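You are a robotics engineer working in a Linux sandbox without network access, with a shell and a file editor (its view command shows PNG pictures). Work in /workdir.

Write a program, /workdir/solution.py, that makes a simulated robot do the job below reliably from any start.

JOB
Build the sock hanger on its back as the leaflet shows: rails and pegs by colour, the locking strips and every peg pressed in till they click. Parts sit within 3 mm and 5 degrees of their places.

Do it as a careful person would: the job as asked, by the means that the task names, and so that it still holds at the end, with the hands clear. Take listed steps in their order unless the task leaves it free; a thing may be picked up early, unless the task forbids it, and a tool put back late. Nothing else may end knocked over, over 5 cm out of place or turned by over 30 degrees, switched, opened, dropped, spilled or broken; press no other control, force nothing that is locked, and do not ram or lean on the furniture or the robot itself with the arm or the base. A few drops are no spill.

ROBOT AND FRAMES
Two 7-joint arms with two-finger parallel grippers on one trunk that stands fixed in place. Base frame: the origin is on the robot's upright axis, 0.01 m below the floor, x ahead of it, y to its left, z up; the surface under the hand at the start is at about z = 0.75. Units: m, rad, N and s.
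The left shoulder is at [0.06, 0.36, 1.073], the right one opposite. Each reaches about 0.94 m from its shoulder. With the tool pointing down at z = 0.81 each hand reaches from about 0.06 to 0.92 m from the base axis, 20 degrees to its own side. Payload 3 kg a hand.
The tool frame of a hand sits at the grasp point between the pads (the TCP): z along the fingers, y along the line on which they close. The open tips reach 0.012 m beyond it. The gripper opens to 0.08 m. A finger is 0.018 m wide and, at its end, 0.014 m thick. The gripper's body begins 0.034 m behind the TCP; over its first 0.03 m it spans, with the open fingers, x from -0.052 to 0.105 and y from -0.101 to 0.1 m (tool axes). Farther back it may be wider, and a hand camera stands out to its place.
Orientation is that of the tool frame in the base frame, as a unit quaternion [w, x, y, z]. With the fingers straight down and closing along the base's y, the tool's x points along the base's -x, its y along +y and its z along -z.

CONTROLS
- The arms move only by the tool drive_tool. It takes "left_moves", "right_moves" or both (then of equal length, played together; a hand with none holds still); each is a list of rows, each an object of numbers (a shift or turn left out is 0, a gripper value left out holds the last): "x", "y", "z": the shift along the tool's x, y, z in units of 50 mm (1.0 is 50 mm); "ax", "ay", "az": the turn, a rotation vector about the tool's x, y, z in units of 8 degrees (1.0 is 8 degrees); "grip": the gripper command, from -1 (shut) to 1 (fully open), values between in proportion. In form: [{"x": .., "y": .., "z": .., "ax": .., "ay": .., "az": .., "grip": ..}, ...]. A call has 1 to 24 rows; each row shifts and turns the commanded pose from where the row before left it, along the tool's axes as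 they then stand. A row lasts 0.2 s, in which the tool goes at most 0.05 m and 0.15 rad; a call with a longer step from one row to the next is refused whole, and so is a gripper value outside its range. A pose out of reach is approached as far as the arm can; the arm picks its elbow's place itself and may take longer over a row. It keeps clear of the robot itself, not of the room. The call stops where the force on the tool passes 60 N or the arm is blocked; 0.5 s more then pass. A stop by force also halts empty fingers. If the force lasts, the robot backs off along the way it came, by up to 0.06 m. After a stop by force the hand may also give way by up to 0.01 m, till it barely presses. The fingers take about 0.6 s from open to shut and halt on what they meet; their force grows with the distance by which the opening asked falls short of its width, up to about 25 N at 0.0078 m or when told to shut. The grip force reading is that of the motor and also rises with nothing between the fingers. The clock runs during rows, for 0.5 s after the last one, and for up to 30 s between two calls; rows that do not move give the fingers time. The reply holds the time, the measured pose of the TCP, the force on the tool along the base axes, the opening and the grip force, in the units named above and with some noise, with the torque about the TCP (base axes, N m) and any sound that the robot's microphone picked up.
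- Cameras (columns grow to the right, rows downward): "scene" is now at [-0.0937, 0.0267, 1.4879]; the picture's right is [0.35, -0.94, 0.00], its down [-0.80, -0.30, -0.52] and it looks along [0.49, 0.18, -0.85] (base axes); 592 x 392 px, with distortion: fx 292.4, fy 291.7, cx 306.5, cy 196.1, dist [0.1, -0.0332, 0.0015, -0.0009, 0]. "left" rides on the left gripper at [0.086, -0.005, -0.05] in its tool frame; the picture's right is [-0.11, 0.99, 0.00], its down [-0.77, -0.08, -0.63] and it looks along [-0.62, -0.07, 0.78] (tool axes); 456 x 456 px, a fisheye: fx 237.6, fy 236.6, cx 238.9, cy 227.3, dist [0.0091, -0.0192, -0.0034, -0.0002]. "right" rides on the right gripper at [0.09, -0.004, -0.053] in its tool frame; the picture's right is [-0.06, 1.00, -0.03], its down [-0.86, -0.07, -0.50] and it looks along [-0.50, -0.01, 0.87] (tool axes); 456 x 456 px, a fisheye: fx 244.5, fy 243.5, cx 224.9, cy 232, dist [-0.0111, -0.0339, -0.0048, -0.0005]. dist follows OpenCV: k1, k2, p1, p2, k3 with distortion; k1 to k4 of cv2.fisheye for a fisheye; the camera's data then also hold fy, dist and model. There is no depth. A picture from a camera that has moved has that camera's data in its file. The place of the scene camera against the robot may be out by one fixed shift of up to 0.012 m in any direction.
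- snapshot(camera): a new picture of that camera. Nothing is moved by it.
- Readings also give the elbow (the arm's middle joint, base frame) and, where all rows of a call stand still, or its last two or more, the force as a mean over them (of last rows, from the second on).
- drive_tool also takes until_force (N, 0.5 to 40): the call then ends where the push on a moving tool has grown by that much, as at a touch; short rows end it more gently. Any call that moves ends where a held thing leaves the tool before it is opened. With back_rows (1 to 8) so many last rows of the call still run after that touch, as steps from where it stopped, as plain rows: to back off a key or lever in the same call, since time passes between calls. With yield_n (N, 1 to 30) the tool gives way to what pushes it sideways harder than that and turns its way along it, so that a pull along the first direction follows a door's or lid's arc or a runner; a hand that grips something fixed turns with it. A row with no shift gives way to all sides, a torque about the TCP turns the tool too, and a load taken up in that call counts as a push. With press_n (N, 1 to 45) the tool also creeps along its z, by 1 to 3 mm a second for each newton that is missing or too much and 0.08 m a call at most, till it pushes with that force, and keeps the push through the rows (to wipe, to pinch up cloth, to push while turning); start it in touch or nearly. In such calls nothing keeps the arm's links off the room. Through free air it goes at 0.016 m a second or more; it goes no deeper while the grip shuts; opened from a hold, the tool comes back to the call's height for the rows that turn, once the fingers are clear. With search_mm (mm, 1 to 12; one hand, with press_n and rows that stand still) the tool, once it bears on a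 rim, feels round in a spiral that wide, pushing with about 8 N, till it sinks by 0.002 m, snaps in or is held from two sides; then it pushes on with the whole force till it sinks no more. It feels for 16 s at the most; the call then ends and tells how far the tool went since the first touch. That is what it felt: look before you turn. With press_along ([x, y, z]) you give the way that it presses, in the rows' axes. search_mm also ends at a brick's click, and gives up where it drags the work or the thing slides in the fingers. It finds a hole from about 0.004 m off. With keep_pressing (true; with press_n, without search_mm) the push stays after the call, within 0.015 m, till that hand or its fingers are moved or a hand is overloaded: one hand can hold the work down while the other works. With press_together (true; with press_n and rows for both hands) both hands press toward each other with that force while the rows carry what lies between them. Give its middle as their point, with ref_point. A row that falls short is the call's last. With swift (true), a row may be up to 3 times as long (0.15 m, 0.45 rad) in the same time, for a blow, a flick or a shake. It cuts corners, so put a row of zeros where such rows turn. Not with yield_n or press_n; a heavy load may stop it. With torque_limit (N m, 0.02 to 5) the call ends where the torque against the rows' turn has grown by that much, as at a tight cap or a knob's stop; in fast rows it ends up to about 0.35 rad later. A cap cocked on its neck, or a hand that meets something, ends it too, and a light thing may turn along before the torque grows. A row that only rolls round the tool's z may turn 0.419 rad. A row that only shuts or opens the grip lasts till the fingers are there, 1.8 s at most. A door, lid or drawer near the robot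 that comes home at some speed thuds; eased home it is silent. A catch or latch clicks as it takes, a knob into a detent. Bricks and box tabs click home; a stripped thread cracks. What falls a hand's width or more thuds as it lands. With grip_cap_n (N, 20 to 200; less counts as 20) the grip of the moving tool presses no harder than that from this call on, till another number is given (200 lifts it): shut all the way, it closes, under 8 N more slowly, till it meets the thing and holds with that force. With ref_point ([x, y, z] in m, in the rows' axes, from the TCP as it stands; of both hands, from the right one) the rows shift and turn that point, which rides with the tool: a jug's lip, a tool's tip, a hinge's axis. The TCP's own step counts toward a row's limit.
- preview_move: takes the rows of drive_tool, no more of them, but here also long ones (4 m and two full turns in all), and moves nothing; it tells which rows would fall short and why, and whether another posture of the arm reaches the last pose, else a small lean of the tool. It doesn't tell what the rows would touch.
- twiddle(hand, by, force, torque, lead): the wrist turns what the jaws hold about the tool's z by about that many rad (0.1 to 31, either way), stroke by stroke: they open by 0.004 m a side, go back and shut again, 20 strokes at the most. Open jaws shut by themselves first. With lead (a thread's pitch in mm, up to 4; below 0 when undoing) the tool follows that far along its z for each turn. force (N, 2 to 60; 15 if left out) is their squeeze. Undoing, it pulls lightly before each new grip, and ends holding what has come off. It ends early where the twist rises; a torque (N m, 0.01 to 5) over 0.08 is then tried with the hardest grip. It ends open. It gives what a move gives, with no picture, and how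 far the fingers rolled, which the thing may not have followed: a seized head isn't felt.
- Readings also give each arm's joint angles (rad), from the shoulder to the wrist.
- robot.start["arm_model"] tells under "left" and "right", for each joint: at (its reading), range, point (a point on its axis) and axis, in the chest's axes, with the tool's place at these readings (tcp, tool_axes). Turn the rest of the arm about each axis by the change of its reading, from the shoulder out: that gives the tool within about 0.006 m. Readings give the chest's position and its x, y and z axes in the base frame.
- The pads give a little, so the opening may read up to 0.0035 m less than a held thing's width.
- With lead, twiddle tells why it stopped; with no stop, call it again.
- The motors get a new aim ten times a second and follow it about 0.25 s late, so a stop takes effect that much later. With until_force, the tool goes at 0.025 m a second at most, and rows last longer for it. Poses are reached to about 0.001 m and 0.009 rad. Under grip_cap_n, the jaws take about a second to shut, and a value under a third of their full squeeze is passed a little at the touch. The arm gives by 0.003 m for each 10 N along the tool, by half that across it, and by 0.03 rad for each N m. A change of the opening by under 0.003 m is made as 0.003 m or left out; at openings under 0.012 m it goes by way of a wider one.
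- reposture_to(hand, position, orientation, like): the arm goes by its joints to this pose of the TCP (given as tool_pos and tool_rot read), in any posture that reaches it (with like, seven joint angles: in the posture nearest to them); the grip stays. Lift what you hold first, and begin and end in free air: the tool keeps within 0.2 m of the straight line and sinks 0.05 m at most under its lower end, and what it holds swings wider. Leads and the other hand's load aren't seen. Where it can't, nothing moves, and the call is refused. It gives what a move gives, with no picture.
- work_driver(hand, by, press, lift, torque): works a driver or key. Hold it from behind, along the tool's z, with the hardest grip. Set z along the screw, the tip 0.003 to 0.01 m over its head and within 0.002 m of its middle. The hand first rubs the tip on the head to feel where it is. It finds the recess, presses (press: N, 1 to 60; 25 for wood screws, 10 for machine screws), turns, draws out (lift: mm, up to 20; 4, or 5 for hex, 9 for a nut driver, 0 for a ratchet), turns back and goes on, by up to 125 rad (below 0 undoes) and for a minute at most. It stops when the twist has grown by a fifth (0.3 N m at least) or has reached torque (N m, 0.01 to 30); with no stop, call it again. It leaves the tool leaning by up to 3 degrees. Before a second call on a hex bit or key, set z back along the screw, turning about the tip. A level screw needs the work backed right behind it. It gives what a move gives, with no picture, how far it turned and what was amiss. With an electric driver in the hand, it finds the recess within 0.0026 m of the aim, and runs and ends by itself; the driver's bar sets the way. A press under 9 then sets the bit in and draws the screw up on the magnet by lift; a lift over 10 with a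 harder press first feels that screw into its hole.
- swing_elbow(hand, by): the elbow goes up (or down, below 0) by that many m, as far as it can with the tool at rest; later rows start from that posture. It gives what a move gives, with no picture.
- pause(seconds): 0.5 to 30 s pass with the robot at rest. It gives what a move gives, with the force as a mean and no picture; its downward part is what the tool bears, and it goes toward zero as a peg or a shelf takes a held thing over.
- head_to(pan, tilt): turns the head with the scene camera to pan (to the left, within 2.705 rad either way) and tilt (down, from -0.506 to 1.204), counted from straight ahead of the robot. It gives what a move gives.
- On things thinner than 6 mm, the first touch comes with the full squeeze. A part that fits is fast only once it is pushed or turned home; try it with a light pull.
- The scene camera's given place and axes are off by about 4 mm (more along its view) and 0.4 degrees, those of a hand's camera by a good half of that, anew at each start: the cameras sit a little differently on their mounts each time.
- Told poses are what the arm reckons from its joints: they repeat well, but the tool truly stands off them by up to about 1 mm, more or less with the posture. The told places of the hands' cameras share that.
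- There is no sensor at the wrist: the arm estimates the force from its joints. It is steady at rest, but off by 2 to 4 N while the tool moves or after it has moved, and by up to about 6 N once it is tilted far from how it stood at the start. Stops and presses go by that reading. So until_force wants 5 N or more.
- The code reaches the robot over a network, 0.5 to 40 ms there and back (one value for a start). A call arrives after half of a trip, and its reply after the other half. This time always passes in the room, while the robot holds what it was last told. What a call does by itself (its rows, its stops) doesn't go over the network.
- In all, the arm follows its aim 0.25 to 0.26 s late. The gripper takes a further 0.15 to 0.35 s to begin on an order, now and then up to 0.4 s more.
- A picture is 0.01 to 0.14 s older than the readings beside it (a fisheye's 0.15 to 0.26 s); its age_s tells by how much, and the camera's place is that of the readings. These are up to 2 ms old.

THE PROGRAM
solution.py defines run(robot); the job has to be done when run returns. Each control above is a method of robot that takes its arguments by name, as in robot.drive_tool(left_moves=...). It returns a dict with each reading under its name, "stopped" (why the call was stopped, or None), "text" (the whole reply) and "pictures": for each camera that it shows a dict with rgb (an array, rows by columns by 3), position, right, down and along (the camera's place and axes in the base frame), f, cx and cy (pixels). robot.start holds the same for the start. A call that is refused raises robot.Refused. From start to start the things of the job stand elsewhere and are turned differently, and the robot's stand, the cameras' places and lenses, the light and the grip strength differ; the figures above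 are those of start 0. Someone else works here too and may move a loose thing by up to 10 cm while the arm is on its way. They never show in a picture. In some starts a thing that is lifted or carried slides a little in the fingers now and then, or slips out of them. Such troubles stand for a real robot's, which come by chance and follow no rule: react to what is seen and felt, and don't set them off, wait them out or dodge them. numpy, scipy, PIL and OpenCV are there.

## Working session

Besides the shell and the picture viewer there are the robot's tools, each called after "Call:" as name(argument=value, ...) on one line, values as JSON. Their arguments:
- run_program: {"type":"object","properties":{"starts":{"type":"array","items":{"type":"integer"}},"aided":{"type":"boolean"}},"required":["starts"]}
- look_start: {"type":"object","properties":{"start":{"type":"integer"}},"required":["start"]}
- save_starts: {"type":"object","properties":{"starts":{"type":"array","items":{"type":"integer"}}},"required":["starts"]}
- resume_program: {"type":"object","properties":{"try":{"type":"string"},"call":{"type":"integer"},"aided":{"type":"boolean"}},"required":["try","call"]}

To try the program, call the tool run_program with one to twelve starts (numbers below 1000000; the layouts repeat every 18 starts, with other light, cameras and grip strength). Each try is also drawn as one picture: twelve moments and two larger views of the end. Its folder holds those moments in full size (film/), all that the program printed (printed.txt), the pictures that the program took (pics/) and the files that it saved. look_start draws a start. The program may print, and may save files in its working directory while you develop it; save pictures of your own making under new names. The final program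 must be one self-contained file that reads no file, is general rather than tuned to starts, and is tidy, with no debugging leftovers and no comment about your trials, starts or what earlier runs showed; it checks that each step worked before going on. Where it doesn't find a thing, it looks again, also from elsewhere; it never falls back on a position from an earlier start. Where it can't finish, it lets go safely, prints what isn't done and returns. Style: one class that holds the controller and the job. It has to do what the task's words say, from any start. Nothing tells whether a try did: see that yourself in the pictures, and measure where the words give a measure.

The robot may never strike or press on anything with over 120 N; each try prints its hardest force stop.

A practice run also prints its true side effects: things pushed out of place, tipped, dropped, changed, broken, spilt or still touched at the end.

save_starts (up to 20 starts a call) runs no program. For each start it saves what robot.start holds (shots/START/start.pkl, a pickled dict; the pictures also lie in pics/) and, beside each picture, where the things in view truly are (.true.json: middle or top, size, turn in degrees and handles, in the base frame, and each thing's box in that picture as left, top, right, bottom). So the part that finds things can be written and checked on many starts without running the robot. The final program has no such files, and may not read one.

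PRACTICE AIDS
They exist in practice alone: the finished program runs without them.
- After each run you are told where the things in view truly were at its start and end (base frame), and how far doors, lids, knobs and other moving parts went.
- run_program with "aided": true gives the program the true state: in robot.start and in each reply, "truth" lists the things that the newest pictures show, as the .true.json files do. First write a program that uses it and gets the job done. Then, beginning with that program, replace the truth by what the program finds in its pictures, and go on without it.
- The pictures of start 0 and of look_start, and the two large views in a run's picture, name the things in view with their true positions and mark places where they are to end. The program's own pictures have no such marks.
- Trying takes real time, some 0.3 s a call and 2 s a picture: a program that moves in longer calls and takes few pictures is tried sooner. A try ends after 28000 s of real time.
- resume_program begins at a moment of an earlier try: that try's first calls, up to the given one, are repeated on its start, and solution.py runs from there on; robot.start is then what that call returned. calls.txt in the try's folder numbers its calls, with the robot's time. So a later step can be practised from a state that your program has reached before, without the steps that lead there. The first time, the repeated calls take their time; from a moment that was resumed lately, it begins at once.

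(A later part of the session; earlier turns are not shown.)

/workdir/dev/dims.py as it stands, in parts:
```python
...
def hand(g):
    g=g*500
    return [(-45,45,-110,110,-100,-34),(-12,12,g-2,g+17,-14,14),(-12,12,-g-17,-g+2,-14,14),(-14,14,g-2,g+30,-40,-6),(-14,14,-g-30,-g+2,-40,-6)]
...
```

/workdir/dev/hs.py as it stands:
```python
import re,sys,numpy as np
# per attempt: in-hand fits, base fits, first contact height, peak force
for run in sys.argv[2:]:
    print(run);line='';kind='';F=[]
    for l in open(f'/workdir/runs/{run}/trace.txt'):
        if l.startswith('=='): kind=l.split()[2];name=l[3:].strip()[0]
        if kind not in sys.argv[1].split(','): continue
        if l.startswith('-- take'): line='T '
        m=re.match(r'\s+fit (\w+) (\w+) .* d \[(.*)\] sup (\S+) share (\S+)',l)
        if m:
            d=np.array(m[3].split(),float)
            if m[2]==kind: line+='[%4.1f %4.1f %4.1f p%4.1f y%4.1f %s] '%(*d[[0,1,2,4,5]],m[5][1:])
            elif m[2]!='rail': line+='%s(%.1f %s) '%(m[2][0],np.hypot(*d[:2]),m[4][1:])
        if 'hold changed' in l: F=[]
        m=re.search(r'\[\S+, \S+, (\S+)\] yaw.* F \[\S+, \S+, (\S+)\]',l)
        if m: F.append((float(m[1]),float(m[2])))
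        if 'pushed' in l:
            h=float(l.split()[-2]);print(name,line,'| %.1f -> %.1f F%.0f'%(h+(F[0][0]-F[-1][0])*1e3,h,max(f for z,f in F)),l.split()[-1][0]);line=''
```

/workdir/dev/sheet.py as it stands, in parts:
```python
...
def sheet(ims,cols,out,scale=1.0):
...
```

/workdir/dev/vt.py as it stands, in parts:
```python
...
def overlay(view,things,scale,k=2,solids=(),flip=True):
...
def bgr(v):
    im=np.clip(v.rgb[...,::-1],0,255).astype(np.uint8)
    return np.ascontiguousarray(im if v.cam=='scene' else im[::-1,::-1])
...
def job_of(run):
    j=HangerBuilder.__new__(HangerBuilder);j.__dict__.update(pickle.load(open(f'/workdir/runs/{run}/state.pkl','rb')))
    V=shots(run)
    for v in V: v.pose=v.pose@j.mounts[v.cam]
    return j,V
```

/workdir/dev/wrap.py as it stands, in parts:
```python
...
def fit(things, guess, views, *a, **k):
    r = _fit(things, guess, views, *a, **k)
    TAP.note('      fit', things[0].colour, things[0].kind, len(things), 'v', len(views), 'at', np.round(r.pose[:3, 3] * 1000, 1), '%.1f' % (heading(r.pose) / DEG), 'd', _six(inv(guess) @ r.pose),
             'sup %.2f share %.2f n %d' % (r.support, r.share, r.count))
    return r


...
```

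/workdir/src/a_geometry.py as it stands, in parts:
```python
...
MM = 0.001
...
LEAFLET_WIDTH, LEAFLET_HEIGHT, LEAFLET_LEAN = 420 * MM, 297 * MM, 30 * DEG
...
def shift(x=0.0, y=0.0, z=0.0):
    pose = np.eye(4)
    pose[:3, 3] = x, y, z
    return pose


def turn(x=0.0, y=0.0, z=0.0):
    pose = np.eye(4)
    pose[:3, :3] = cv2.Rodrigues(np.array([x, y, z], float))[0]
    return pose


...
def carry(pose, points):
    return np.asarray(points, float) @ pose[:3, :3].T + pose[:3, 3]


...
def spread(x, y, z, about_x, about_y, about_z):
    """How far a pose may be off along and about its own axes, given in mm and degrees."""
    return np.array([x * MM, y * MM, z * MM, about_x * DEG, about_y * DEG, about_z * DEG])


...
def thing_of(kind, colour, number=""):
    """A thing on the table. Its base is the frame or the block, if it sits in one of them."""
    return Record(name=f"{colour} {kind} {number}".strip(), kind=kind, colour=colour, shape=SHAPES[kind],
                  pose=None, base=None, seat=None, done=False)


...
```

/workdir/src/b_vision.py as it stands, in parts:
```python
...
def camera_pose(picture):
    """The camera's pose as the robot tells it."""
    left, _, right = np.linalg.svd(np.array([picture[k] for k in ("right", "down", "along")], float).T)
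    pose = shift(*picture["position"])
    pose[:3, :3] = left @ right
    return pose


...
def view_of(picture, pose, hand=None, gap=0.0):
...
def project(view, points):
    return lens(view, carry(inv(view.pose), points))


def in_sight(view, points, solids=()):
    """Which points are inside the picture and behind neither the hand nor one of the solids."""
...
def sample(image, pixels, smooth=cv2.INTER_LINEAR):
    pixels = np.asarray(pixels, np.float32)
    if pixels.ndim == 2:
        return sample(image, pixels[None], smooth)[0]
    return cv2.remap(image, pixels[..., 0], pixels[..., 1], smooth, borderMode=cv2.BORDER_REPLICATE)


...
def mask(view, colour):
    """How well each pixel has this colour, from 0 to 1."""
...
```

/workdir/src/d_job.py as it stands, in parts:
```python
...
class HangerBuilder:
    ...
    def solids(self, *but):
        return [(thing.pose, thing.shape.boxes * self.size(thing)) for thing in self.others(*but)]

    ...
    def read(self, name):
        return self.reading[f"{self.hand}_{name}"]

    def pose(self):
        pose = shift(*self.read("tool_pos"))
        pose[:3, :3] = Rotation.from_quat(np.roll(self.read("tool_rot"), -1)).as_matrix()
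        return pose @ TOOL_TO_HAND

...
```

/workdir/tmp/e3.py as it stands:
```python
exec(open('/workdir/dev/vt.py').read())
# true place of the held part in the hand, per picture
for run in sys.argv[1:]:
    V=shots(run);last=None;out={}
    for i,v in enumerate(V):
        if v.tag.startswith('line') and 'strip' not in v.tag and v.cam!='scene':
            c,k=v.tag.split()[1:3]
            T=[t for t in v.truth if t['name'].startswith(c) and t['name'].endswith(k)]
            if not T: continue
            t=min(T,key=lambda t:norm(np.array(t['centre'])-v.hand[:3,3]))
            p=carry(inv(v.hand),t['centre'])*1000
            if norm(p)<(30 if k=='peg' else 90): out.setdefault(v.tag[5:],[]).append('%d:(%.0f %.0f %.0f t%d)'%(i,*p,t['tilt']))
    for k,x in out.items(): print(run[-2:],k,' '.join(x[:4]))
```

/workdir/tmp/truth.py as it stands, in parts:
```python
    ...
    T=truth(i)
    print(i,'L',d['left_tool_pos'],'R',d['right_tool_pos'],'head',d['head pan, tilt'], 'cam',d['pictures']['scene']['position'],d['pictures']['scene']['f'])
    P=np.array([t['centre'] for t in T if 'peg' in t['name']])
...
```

View /workdir/start0/pics/000_scene.png

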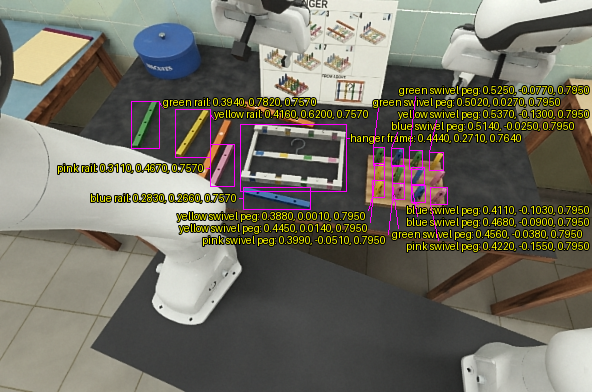

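```bash
cd /workdir && cat dev/sheet.py; cat > tmp/l1.py <<'EOF'
exec(open('/workdir/dev/vt.py').read())
ims=[]
for run in ['015_start31','015_start33','015_start35','015_start34']:
    j,V=job_of(run)
    if j.leaflet.pose is None: continue
    half = LEAFLET_HEIGHT / 2, LEAFLET_WIDTH / 2
    stand = j.leaflet.pose@shift(z=4.5 * MM) @ turn(y=LEAFLET_LEAN - np.pi / 2) @ shift(x=half[0])
    xs=np.linspace(half[0],-half[0],400); ys=np.linspace(half[1],-half[1],560)
    G=np.stack([*np.meshgrid(xs,ys,indexing='ij'),np.zeros((400,560))],-1).reshape(-1,3)
    P=carry(stand,G)
    best=max(V,key=lambda v: in_sight(v,P[::97]).mean()**6/norm(v.pose[:3,3]-stand[:3,3]))
    im=sample(best.rgb,project(best,P).reshape(400,560,2))
    ims.append(np.clip(im[...,::-1],0,255).astype(np.uint8))
sheet(ims,2,'tmp/a.png',1.0)
EOF
python3 tmp/l1.py
```

```text
import sys,cv2,numpy as np,glob
def sheet(ims,cols,out,scale=1.0):
    h=max(i.shape[0] for i in ims); w=max(i.shape[1] for i in ims)
    rows=(len(ims)+cols-1)//cols
    S=np.zeros((rows*h,cols*w,3),np.uint8)
    for k,i in enumerate(ims):
        if i.ndim==2: i=np.dstack([i]*3)
        S[k//cols*h:k//cols*h+i.shape[0],k%cols*w:k%cols*w+i.shape[1]]=i
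    if scale!=1: S=cv2.resize(S,None,fx=scale,fy=scale,interpolation=cv2.INTER_CUBIC if scale>1 else cv2.INTER_AREA)
    cv2.imwrite(out,S)
```

View /workdir/tmp/a.png

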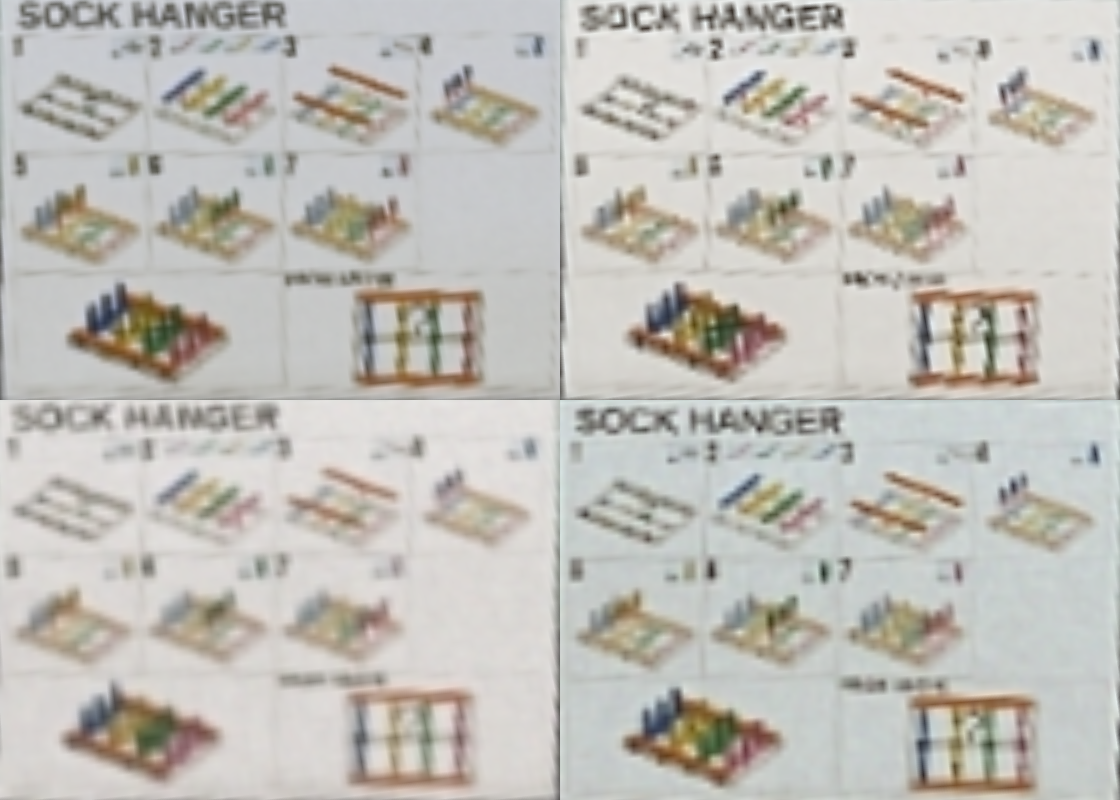

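View /workdir/runs/015_start35/film.png

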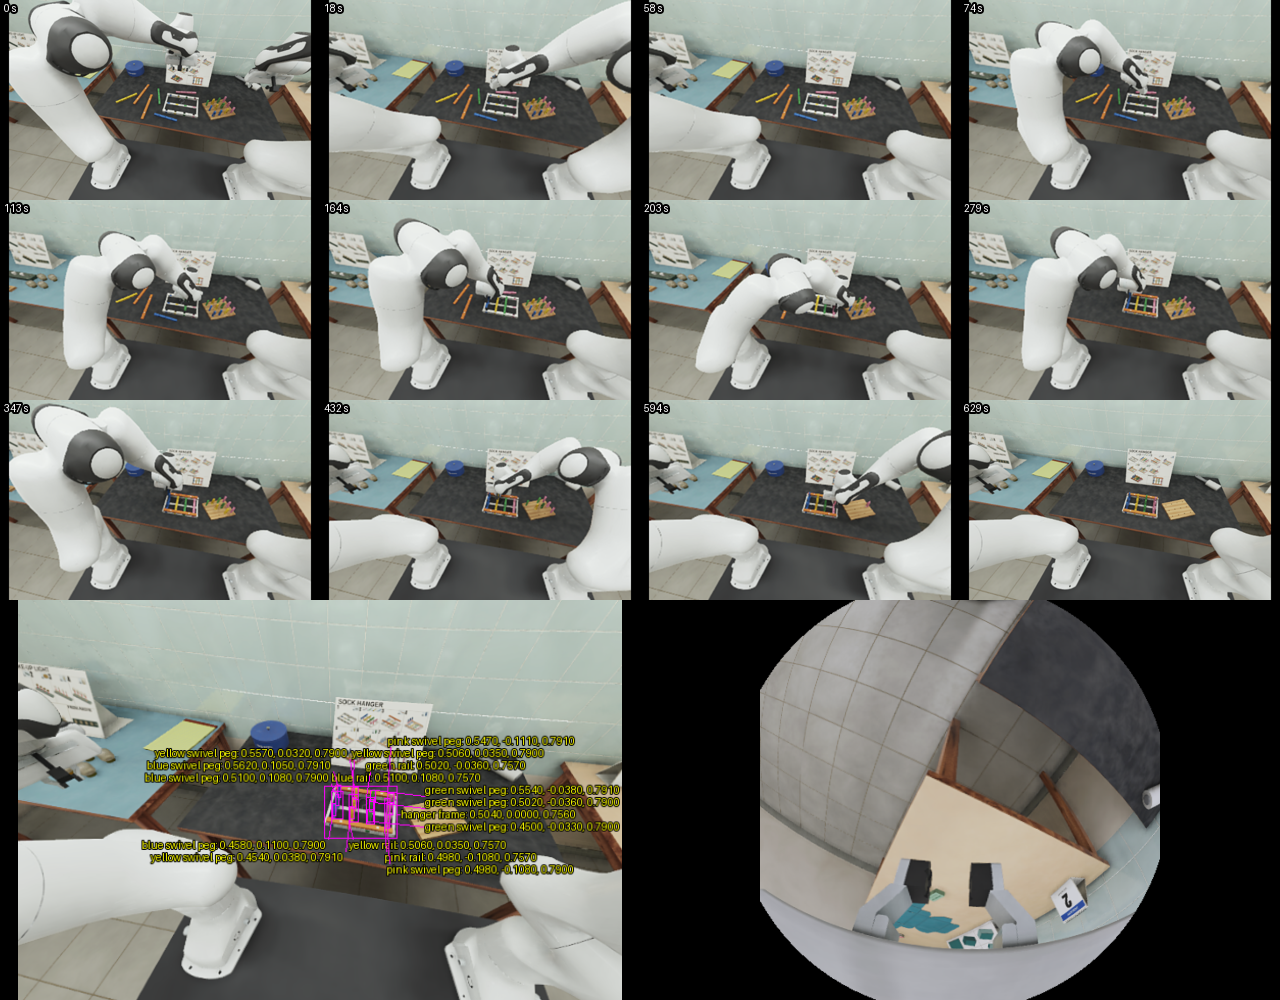

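```bash
cd /workdir && cat > tmp/l2.py <<'EOF'
exec(open('/workdir/dev/vt.py').read())
ims=[]
for run in ['015_start31','015_start35']:
    j,V=job_of(run); prev=''
    k=0
    for i,v in enumerate(V):
        if v.tag.startswith('line') and 'peg' in v.tag and prev.startswith('take'):
            k+=1
            if k%3==1: ims.append(bgr(v)); print(run,i,v.tag)
        prev=v.tag
sheet([i[60:330,120:340] for i in ims[:8]],4,'tmp/a.png',1.8)
EOF
python3 tmp/l2.py
```

```text
015_start31 53 line blue peg 1
015_start31 65 line yellow peg 8
015_start31 76 line green peg 9
015_start31 86 line pink peg 12
015_start35 44 line blue peg 8
015_start35 55 line yellow peg 11
015_start35 65 line green peg 12
015_start35 75 line pink peg 9
```

View /workdir/tmp/a.png

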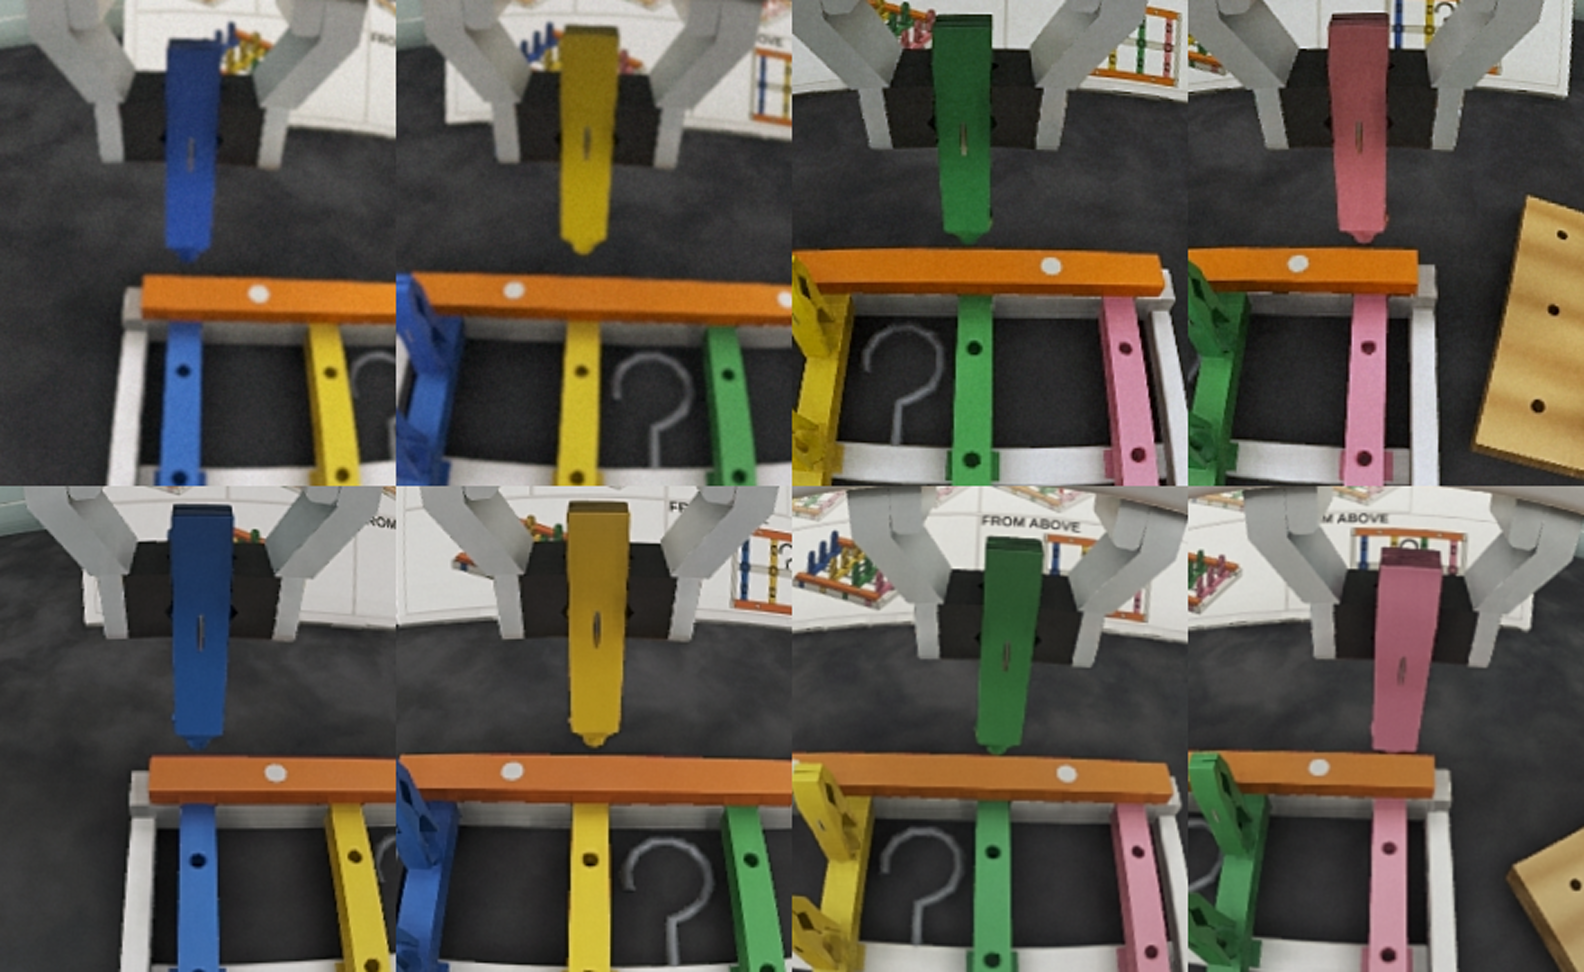

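```bash
cd /workdir && python3 dev/hs.py rail,strip,peg 015_start31 015_start35 | cut -c1-170
```

```text
015_start31
y T [ 0.7  0.5 -2.1 p-0.0 y 0.0 .93] [ 0.2  0.0  0.0 p 0.0 y 0.0 .83] f(0.2 .85) [-0.1 -0.2  0.5 p-0.4 y-0.0 .78] f(0.6 .72)  | -0.2 -> -0.5 F18 F
g T [ 0.2  0.0 -1.3 p-0.1 y-0.2 .91] [-0.1  0.0 -0.2 p 0.2 y 0.0 .85] f(0.5 .81) [ 0.3 -0.5  0.1 p-0.3 y-0.1 .74] f(0.2 .63)  | 0.3 -> 0.5 F15 F
b T [ 1.3 -0.6 -1.4 p 0.0 y-0.1 .95] [ 0.2 -0.0  0.7 p 0.1 y 0.2 .79] f(0.5 .73) [ 0.1 -0.1  0.0 p-0.3 y-0.1 .78] f(0.5 .69)  | 0.5 -> 0.5 F15 F
p T [ 0.5  0.2  0.8 p 0.1 y-0.1 .93] [-0.1 -0.2 -0.7 p 0.1 y-0.0 .91] f(0.6 .81) [ 1.0  0.3  1.1 p-0.1 y 0.0 .82] f(0.2 .73)  | 6.5 -> 6.1 F14 F
p [-0.8 -0.3  2.5 p 4.4 y 0.2 .82] f(0.2 .73)  | 14.8 -> 5.9 F14 F
p [-0.6 -0.0  2.4 p 4.2 y-0.2 .88] f(0.3 .74)  | 6.6 -> 6.8 F16 F
p [-0.7  0.2  2.3 p 3.8 y 0.1 .85] f(0.7 .78)  | 11.8 -> 6.3 F14 F
p [-0.0 -0.1  2.0 p 3.4 y 0.1 .79] f(0.3 .74)  | 12.2 -> 6.9 F15 F
p [-1.2  0.0  0.9 p 3.8 y 0.1 .90] f(0.6 .78)  | 11.4 -> 5.7 F21 F
p [-0.7 -0.1  1.8 p 4.1 y 0.1 .98] f(0.2 .78)  | 12.4 -> 7.1 F18 F
p [-0.1 -0.3  1.6 p 2.8 y-0.1 .93] f(0.4 .67)  | 11.7 -> 6.9 F16 F
p [-0.7  0.4  1.0 p 2.6 y 0.1 .94] f(0.4 .77)  | 6.5 -> 7.1 F16 F
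p [-0.2 -0.3  0.8 p 2.4 y-0.2 .99] f(0.3 .78)  | 9.2 -> 5.9 F16 F
p [-1.2  0.2  0.8 p 3.9 y 0.0 .94] f(0.4 .78)  | 1.6 -> 2.0 F17 F
o T [ 0.2 -0.2  0.3 p 0.1 y-0.1 .00] [ 0.3  0.7 -0.7 p-0.3 y 0.1 .99] f(1.1 .80) [ 0.1 -0.2 -0.1 p 0.0 y-0.2 .98] f(0.5 .71)  | 1.5 -> 1.5 F0 T
o T [ 0.2  0.0 -0.4 p 0.1 y-0.0 .00] [ 0.7  0.6 -0.3 p-0.1 y 0.1 .92] f(0.8 .58) [-0.2 -0.2 -0.1 p 0.0 y-0.0 .94] f(0.6 .46)  | 2.2 -> 0.6 F14 T
b T b(1.1 .76) [-0.1  0.0 -0.3 p-0.1 y-0.9 .89] f(0.7 .76) [-0.0 -0.0 -0.1 p-0.0 y-0.0 .84] f(0.6 .71)  | 7.1 -> 0.4 F16 F
b [-0.1 -0.0 -0.0 p-0.0 y-0.2 .62] f(0.7 .74)  | -0.1 -> -0.1 F16 F
b [-0.0 -0.1 -0.0 p-0.0 y-0.2 .74] f(0.7 .57)  | 5.9 -> 0.0 F18 T
b T b(0.6 .69) [-0.1 -0.3 -0.2 p-0.1 y 0.3 .91] f(0.3 .64) [ 0.0  0.0  0.1 p 0.1 y 1.0 .81] f(0.3 .52)  | 0.3 -> -0.0 F15 F
b [ 0.0  0.6  0.0 p 0.1 y-0.3 .79] f(0.5 .68)  | 5.7 -> 0.3 F12 T
b T b(0.2 .69) [-0.1  0.4 -0.3 p-0.1 y 0.0 .86] f(0.4 .54) [ 0.1  0.3  0.1 p 0.1 y 0.1 .86] f(0.5 .47)  | 7.3 -> 0.3 F25 T
y T b(0.2 .57) [ 0.1 -0.1  0.4 p 0.1 y 0.7 .73] f(0.5 .53) [-0.0 -0.2  0.0 p 0.0 y 0.7 .78] f(0.6 .58)  | 3.0 -> -3.2 F17 F
y [-0.1 -0.4  0.1 p-0.0 y 1.3 .74] f(0.6 .44)  | 3.1 -> -3.5 F14 T
y T b(0.4 .59) [ 0.1 -0.1  0.5 p 0.2 y 1.0 .82] f(0.3 .46) [-0.0 -0.2 -0.1 p-0.0 y-1.4 .91] f(0.3 .50)  | 0.3 -> 0.4 F15 F
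y [ 0.1  0.2  0.3 p 0.1 y-0.1 .65] f(0.3 .59)  | 6.4 -> 0.2 F14 T
y T b(0.5 .56) [-0.0 -0.5  0.1 p-0.1 y-0.3 .81] f(1.1 .51) [-0.1 -0.1  0.1 p-0.1 y-0.8 .78] f(0.2 .46)  | 7.3 -> 1.1 F14 T
g T b(0.3 .69) [-0.1 -0.7 -0.3 p-0.1 y-0.0 .88] f(0.9 .50) [ 0.1  0.2  0.1 p 0.1 y-0.6 .86] f(0.5 .45)  | 6.8 -> 0.8 F7 T
g T b(0.2 .97) [-0.2 -0.4 -0.6 p-0.1 y 0.8 .88] f(0.6 .53) [ 0.2  0.2  0.6 p 0.2 y 0.2 .73] f(0.1 .51)  | 1.1 -> 1.0 F18 F
g [-0.0 -0.1 -0.0 p-0.0 y-0.4 .65] f(0.1 .77)  | 5.6 -> 2.2 F14 T
g T b(0.3 .77) [ 0.3 -0.3 -0.6 p 0.2 y 0.5 .75] f(1.0 .55) [ 0.1 -0.0  0.0 p 0.0 y 0.8 .58] f(0.2 .46)  | 4.3 -> -0.3 F12 T
p T b(0.3 .50) [-0.0 -0.4 -0.2 p-0.1 y 0.4 .88] f(0.3 .59) [ 0.1  0.0  0.2 p 0.1 y-1.1 .76] f(0.4 .60)  | 0.8 -> 0.7 F14 F
p [-0.0 -0.1 -0.0 p 0.0 y 1.0 .84] f(0.5 .54)  | 0.2 -> 0.3 F19 F
p [-0.0  0.3 -0.0 p 0.0 y-0.2 .71] f(0.5 .57)  | 4.9 -> -0.2 F14 T
p T b(0.0 .53) [ 0.0 -0.1  0.1 p 0.0 y-0.2 .86] f(0.3 .57) [ 0.1 -0.3  0.1 p 0.1 y 0.1 .83] f(0.4 .52)  | 6.5 -> -0.1 F13 T
p T b(0.5 .86) [ 0.1 -0.2 -0.1 p-0.1 y-0.0 .78] f(0.9 .52) [-0.0 -0.2  0.1 p-0.1 y-0.2 .71] f(0.2 .52)  | 5.8 -> -0.9 F31 T
015_start35
g T [ 0.6 -0.6 -0.7 p 0.1 y-0.2 .99] [ 0.0  0.1 -0.1 p-0.1 y-0.1 .88] f(0.5 .77) [-0.2  0.3 -0.1 p 0.0 y 0.1 .86] f(0.3 .76)  | 0.4 -> 0.3 F15 F
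y T [-0.4 -0.1 -0.8 p-0.0 y 0.0 .00] [ 0.5 -0.1 -0.5 p 0.1 y 0.3 .88] f(0.4 .79) [-0.1 -0.3  0.5 p 0.0 y 0.0 .86] f(0.3 .72)  | 0.4 -> 0.4 F18 F
b T [ 0.6 -0.2 -0.3 p 0.1 y-0.1 .92] [-0.9 -0.7 -0.1 p-0.1 y 0.0 .86] f(0.6 .79) [ 0.3 -0.1 -0.1 p 0.1 y 0.0 .88] f(0.4 .67)  | -0.9 -> -0.8 F18 F
p T [ 0.7  0.1 -0.9 p-0.1 y 0.0 .95] [ 0.7  0.9  0.3 p-0.4 y-0.1 .80] f(0.8 .75) [-1.6  0.3  1.1 p 0.4 y 0.1 .84] f(0.5 .74)  | 6.3 -> 6.5 F15 F
p [ 1.8 -0.3  0.4 p-4.7 y 0.1 .83] f(0.2 .70)  | -0.3 -> -0.2 F17 F
o T [-0.1 -0.0 -0.2 p-0.1 y-0.0 .00] [-0.1  0.5 -0.7 p 0.1 y 0.2 .98] f(0.6 .75) [ 0.1 -0.3  0.1 p-0.1 y-0.1 .92] f(0.4 .74)  | 1.8 -> 0.2 F34 T
o T [ 0.4 -0.4  0.1 p 0.0 y 0.0 .00] [ 0.2  0.1 -0.7 p 0.1 y 0.0 .96] f(1.1 .66) [ 0.0 -0.1  0.6 p 0.1 y-0.0 .90] f(0.2 .72)  | 2.2 -> 0.4 F25 T
b T b(1.5 .84) [-0.1 -0.6  0.0 p-0.0 y-0.4 .92] f(0.7 .84) [ 0.1 -0.1 -0.2 p 0.1 y 0.2 .81] f(0.1 .81)  | 0.2 -> 0.2 F16 F
b [ 0.0  0.2  0.0 p-0.0 y-0.6 .68] f(0.3 .84)  | -0.3 -> -0.3 F18 F
b [ 0.1  0.2 -0.2 p 0.0 y-0.5 .69] f(0.2 .86)  | 7.3 -> 0.3 F21 T
b T b(0.4 .89) [ 0.0  0.3 -0.3 p 0.0 y 0.3 .88] f(0.5 .71) [-0.0 -0.1 -0.1 p-0.0 y-0.2 .78] f(0.3 .61)  | 7.8 -> 0.9 F26 T
b T b(1.0 .76) [-0.2 -0.7  0.4 p-0.2 y-1.1 .84] f(0.4 .72) [ 0.1  0.3 -0.2 p 0.1 y 0.5 .84] f(0.2 .68)  | 8.2 -> 0.7 F33 T
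y T b(1.1 .82) [-0.1  0.6  0.2 p-0.2 y-0.8 .89] f(0.6 .63) [ 0.0 -0.6 -0.1 p 0.0 y 0.5 .86] f(0.2 .63)  | 0.5 -> 0.4 F15 F
y [ 0.1 -0.4 -0.2 p 0.1 y 0.4 .88] f(0.3 .60)  | 7.9 -> -0.5 F36 T
y T b(1.3 .91) [ 0.1 -0.5 -0.3 p 0.1 y 0.5 .92] f(1.1 .64) [ 0.1 -0.3 -0.2 p 0.1 y-0.2 .84] f(0.3 .59)  | 7.1 -> -0.2 F34 T
y T b(0.7 .86) [ 0.1 -0.1  0.1 p 0.1 y 0.3 .68] f(1.1 .72) [ 0.1  0.1  0.2 p 0.1 y-0.4 .59] f(0.2 .78)  | 5.4 -> 0.2 F24 T
g T b(0.5 .87) [ 0.2 -1.1 -0.4 p 0.2 y-0.6 .92] f(0.3 .58) [ 0.1 -0.1 -0.1 p 0.1 y 0.7 .89] f(0.4 .46)  | -0.2 -> -0.2 F19 F
g [ 0.1 -0.2 -0.1 p 0.1 y-1.0 .63] f(0.6 .52)  | 6.1 -> -0.7 F19 T
g T b(0.6 .92) [-0.2  0.1  0.2 p-0.1 y-0.9 .70] f(0.6 .59) [-0.1  0.0  0.2 p-0.1 y-0.9 .68] f(0.4 .45)  | 7.0 -> 0.1 F25 T
g T b(0.6 .93) [-0.1  0.1 -0.2 p-0.1 y 0.5 .84] f(1.8 .70) [ 0.0  0.3  0.1 p 0.0 y 0.1 .64] f(0.2 .74)  | 5.5 -> -0.6 F24 T
p T b(0.6 .92) [ 0.1 -1.3  0.0 p 0.1 y-2.6 .63] f(0.2 .61) [ 0.1 -1.3  0.0 p 0.1 y-2.9 .60] f(0.5 .55)  | 7.9 -> 0.6 F25 T
p T b(1.2 .85) [ 0.0 -1.1 -0.1 p 0.0 y-0.7 .92] f(0.6 .61) [ 0.1 -0.2  0.0 p 0.0 y-0.2 .85] f(0.4 .62)  | 7.3 -> 0.6 F24 T
p T b(0.8 .87) [ 0.0  1.0  0.1 p 0.1 y-1.4 .80] f(0.4 .67) [ 0.0  0.3  0.1 p 0.1 y-0.5 .73] f(0.6 .71)  | 6.1 -> 0.2 F25 T
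```

```bash
cd /workdir && python3 tmp/e3.py 015_start31 015_start35 | grep peg; cat > tmp/l3.py <<'EOF'
exec(open('/workdir/dev/vt.py').read())
ims=[]
for run,idx in [('015_start31',(76,86)),('015_start35',(44,))]:
    j,V=job_of(run)
    for i in idx:
        v=V[i]
        peg=thing_of('peg',v.tag.split()[1]);g=v.hand@shift(z=-(41*j.scale+12)*MM);peg.pose=g
        r=fit([peg],g,[v],j.scale,spread(.3,.7,.3,.4,.3,2),radii=(10,6,3,2,2))
        o=overlay(v,[(peg,r.pose)],j.scale,6)
        c=(455-project(v,carry(g,[(0,0,.04)]))[0])*6
        ims.append(o[int(c[1])-560:int(c[1])+400,int(c[0])-160:int(c[0])+160])
# face-on
j,V=job_of('015_start35')
best=[]
for i,v in enumerate(V):
    if v.cam=='scene' or i<70: continue
    for t in j.things:
        if t.kind=='peg' and t.colour in('blue','yellow','green'):
            e=carry(inv(t.pose),v.pose[:3,3])-(0,0,.035)
            if in_sight(v,carry(t.pose,[(0,0,.01),(0,0,.07),(0,0,.04)]),j.solids(t,*[x for x in j.things if x.kind!='peg'])).all(): best.append((abs(e[1])/norm(e)**2,i,t))
best.sort(key=lambda b:-b[0])
for s,i,t in best[:3]:
    v=V[i];sg=np.sign(carry(inv(t.pose),v.pose[:3,3])[1])
    zs=np.linspace(78,-2,960)*MM;xs=np.linspace(-13.3,13.3,320)*MM
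    Z,X=np.meshgrid(zs,xs,indexing='ij');P=carry(t.pose,np.stack([X,0*X+sg*.006,Z],-1).reshape(-1,3)*j.scale)
    ims.append(np.clip(sample(v.rgb,project(v,P).reshape(960,320,2),cv2.INTER_CUBIC)[...,::-1],0,255).astype(np.uint8))
sheet(ims,6,'tmp/a.png',.9)
EOF
python3 tmp/l3.py
```

```text
31 blue peg 1 53:(1 -0 -17 t1) 54:(0 1 -17 t1) 55:(1 0 -17 t0) 56:(0 -0 -17 t1)
31 blue peg 6 58:(-0 0 -23 t0) 59:(-0 0 -23 t0) 60:(-1 -0 -23 t0)
31 blue peg 7 62:(-0 0 -24 t0) 63:(1 -0 -23 t1)
31 yellow peg 8 65:(0 0 -13 t1) 66:(0 0 -13 t0) 67:(-0 0 -14 t0)
31 yellow peg 4 69:(1 0 -17 t1) 70:(0 -0 -16 t2) 71:(1 1 -17 t2)
31 yellow peg 10 73:(0 0 -16 t1) 74:(1 1 -16 t2)
31 green peg 9 76:(-0 -0 -18 t0) 77:(1 -0 -17 t0)
31 green peg 5 79:(0 0 -17 t0) 80:(-0 -0 -17 t1) 81:(0 0 -17 t1)
31 green peg 2 83:(-1 -0 -17 t1) 84:(-1 -0 -18 t0)
31 pink peg 12 86:(0 0 -17 t0) 87:(1 0 -17 t1) 88:(-0 -0 -17 t1) 89:(1 0 -17 t0)
31 pink peg 3 94:(0 0 -17 t1) 95:(0 -0 -17 t1)
35 blue peg 8 44:(1 1 -18 t0) 45:(1 1 -19 t0) 46:(1 0 -19 t0) 47:(0 1 -19 t0)
35 blue peg 3 49:(1 1 -19 t0) 50:(1 1 -19 t0)
35 blue peg 4 52:(2 1 -19 t1) 53:(3 1 -18 t0)
35 yellow peg 11 55:(1 0 -18 t1) 56:(2 1 -18 t0) 57:(1 1 -18 t0)
35 yellow peg 2 59:(-0 -0 -18 t1) 60:(-0 0 -18 t1)
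35 yellow peg 7 62:(2 -0 -17 t3) 63:(2 -0 -17 t3)
35 green peg 12 65:(-0 -0 -19 t1) 66:(-0 -0 -18 t0) 67:(-1 0 -18 t0)
35 green peg 10 69:(2 -0 -17 t4) 70:(2 0 -18 t4)
35 green peg 6 72:(-0 -0 -18 t0) 73:(1 0 -18 t1)
35 pink peg 9 75:(-4 0 -18 t7) 76:(-4 0 -18 t7)
35 pink peg 1 78:(-0 0 -18 t1) 79:(-0 1 -18 t0)
```

View /workdir/tmp/a.png

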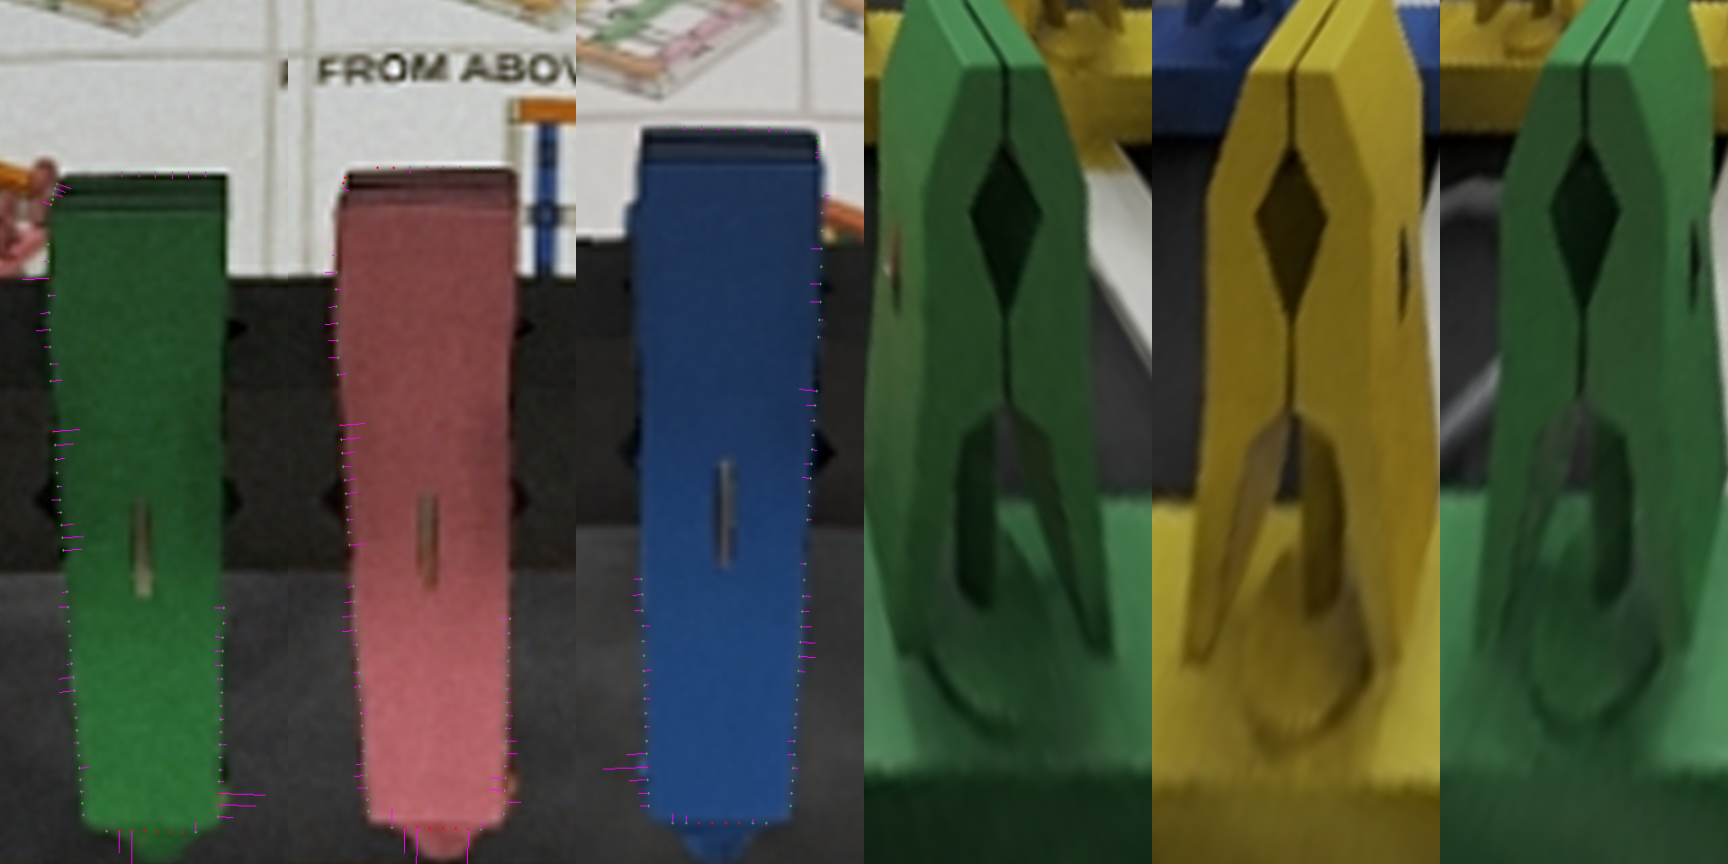

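```bash
cd /workdir && cat tmp/truth.py; cat > tmp/l4.py <<'EOF'
exec(open('/workdir/dev/vt.py').read())
ims=[]
X,Y=np.meshgrid(np.arange(1.1,.15,-.004),np.arange(1.1,-.6,-.004),indexing='ij')
for k in range(108,126):
    s=pickle.load(open(f'shots/{k}/start.pkl','rb'));p=s['pictures']['scene'];v=view_of(p,camera_pose(p))
    P=np.stack([X,Y,0*X+.75],-1).reshape(-1,3)
    im=np.clip(sample(v.rgb,project(v,P).reshape(*X.shape,2))[...,::-1],0,255).astype(np.uint8).copy()
    cv2.putText(im,str(k%18),(4,16),0,.6,(0,255,255),2);ims.append(im)
sheet(ims,4,'tmp/a.png',1)
EOF
python3 tmp/l4.py; python3 -c "
import json,glob
n=set()
for f in glob.glob('/workdir/shots/*/pics/*.true.json'):
    d=json.load(open(f))
    for t in (d if isinstance(d,list) else d.get('things',d)): n.add(t['name'] if isinstance(t,dict) else t)
print(n)"
```

```text
import json,pickle,numpy as np
def truth(i):
    out={}
    for c in ('scene','left','right'):
        for t in json.load(open(f'/workdir/shots/{i}/pics/000_{c}.true.json'))['things']:
            out[(t['name'],tuple(t.get('centre',t.get('top'))))]=t
    return list(out.values())
if __name__=='__main__':
  for i in range(18):
    d=pickle.load(open(f'shots/{i}/start.pkl','rb'))
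    T=truth(i)
    print(i,'L',d['left_tool_pos'],'R',d['right_tool_pos'],'head',d['head pan, tilt'], 'cam',d['pictures']['scene']['position'],d['pictures']['scene']['f'])
    P=np.array([t['centre'] for t in T if 'peg' in t['name']])
    for t in T:
        if 'peg' not in t['name']: print('    ',t['name'],t['centre'],t['size'],t['yaw'],t['tilt'],t['foot_top_z'])
    t=[t for t in T if 'peg' in t['name']][0]
    print('     pegs',len(P),P.min(0),P.max(0),t['size'],t['foot_top_z'])
{'pink swivel peg', 'pink rail', 'yellow rail', 'yellow swivel peg', 'blue rail', 'blue swivel peg', 'green swivel peg', 'green rail', 'hanger frame'}
```

View /workdir/tmp/a.png

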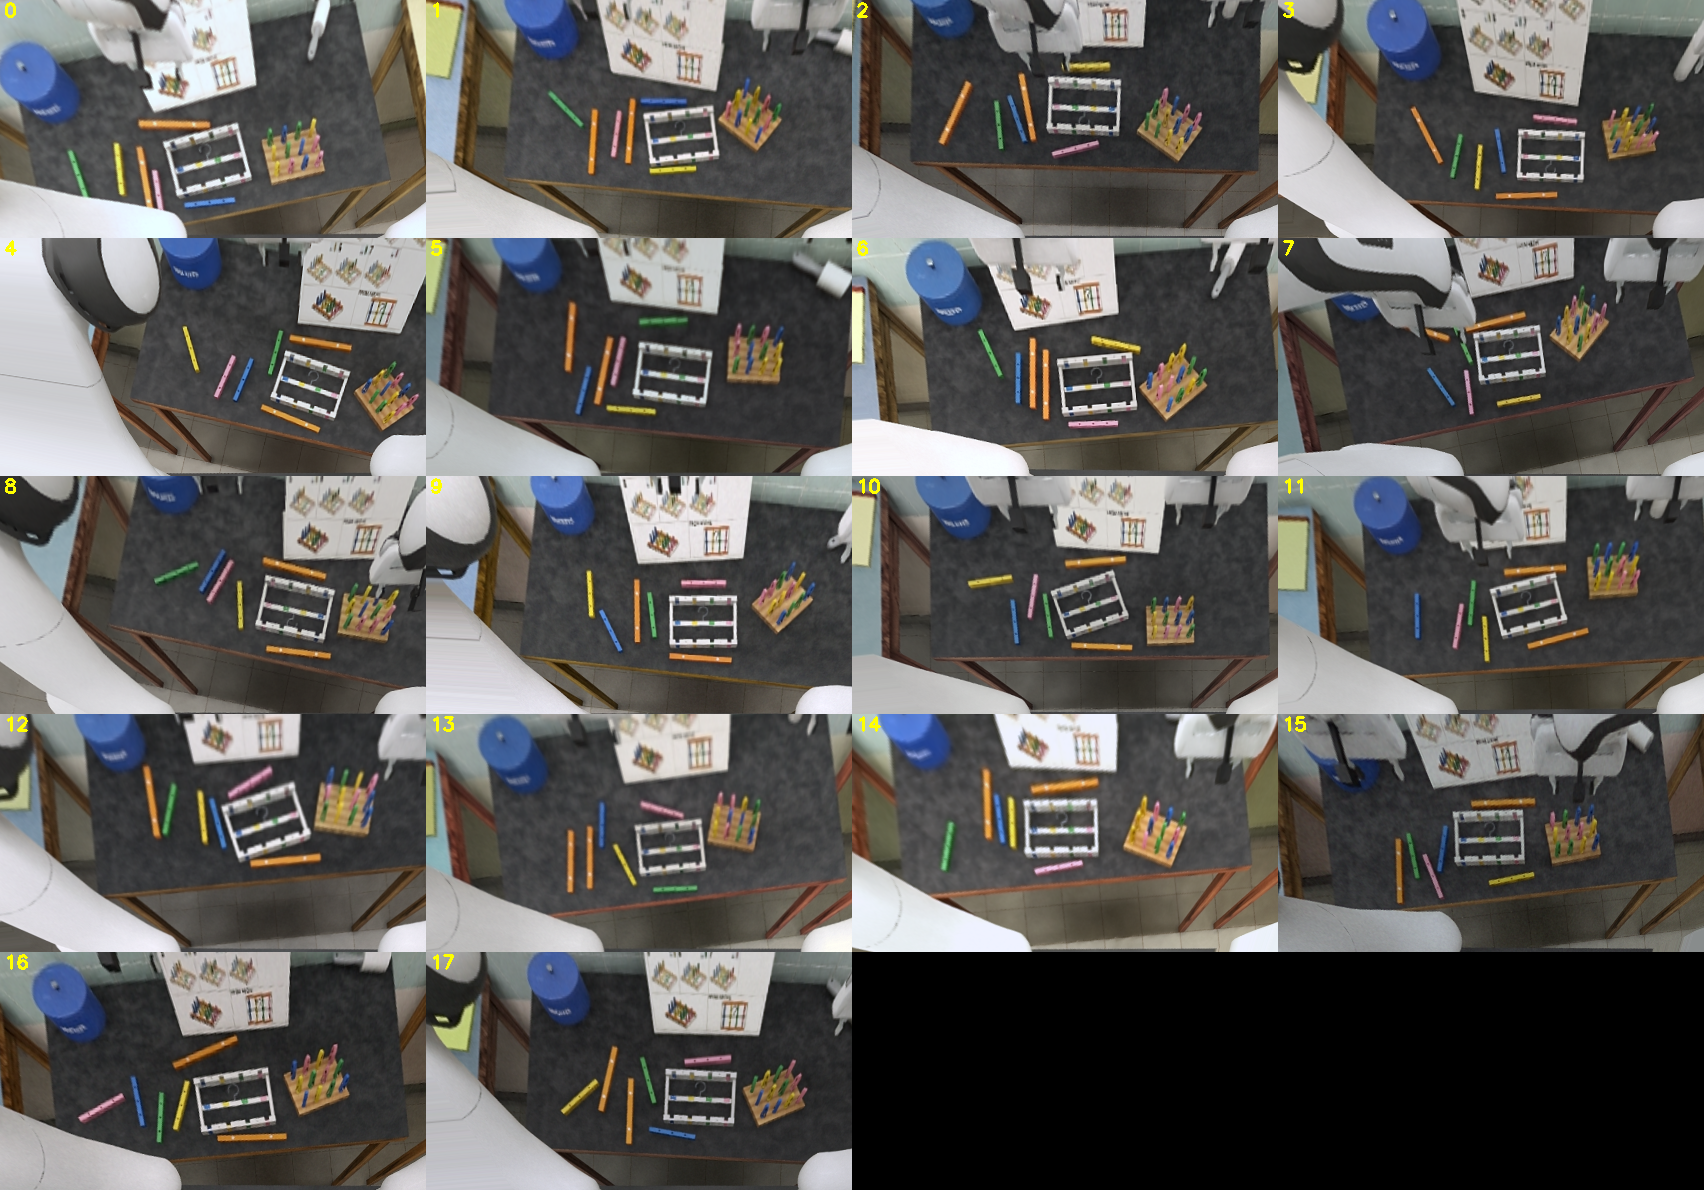

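```bash
cd /workdir && cat > tmp/l5.py <<'EOF'
exec(open('/workdir/dev/vt.py').read())
from scipy.optimize import minimize
for run in ['015_start31','015_start33','015_start35','015_start34']:
    j,V=job_of(run)
    W=[v for v in V[:30]]
    c0=carry(j.leaflet.pose,(0.1,.5,0))
    W=[v for v in W if in_sight(v,c0+np.array([(.1,0,0),(-.1,0,0),(0,.1,0),(0,-.1,0),(0,0,.1)])).all()]
    def cost(q):
        tot=0
        for v in W:
            a=np.arange(0,6.28,.15);P=np.r_[np.c_[q[0]+q[2]*np.cos(a),q[1]+q[2]*np.sin(a),0*a+j.table],np.c_[q[0]+q[2]*np.cos(a),q[1]+q[2]*np.sin(a),0*a+j.table+q[3]]]
            m=np.zeros(v.rgb.shape[:2],np.uint8);cv2.fillConvexPoly(m,cv2.convexHull(np.int32(project(v,P)*16)),255,cv2.LINE_AA,4)
            tot-=((2*mask(v,'blue')-1)*m/255).sum()
        return tot
    x0=np.r_[c0[:2],.1,.08]
    r=minimize(cost,x0,method='Nelder-Mead',options=dict(initial_simplex=np.r_[[x0],x0+.03*np.eye(4)]))
    print(run,[v.cam[0] for v in W],r.x*1000,carry(inv(j.leaflet.pose),np.r_[r.x[:2],j.table])*1000)
EOF
python3 tmp/l5.py
```

```text
015_start31 ['s', 's', 'r', 's'] [884.67 714.12  95.16  76.71] [103.84 606.95  -0.83]
015_start33 ['s', 's', 's', 'l', 's', 's'] [888.96 813.29  97.12  87.74] [130.14 514.36  -0.66]
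015_start35 ['s', 's', 'r', 's'] [904.56 534.56  88.9   69.1 ] [120.39 568.46  -1.19]
015_start34 ['s', 's', 'r', 'r', 's', 's'] [819.28 777.39  94.61  73.24] [112.31 606.99  -0.39]
```

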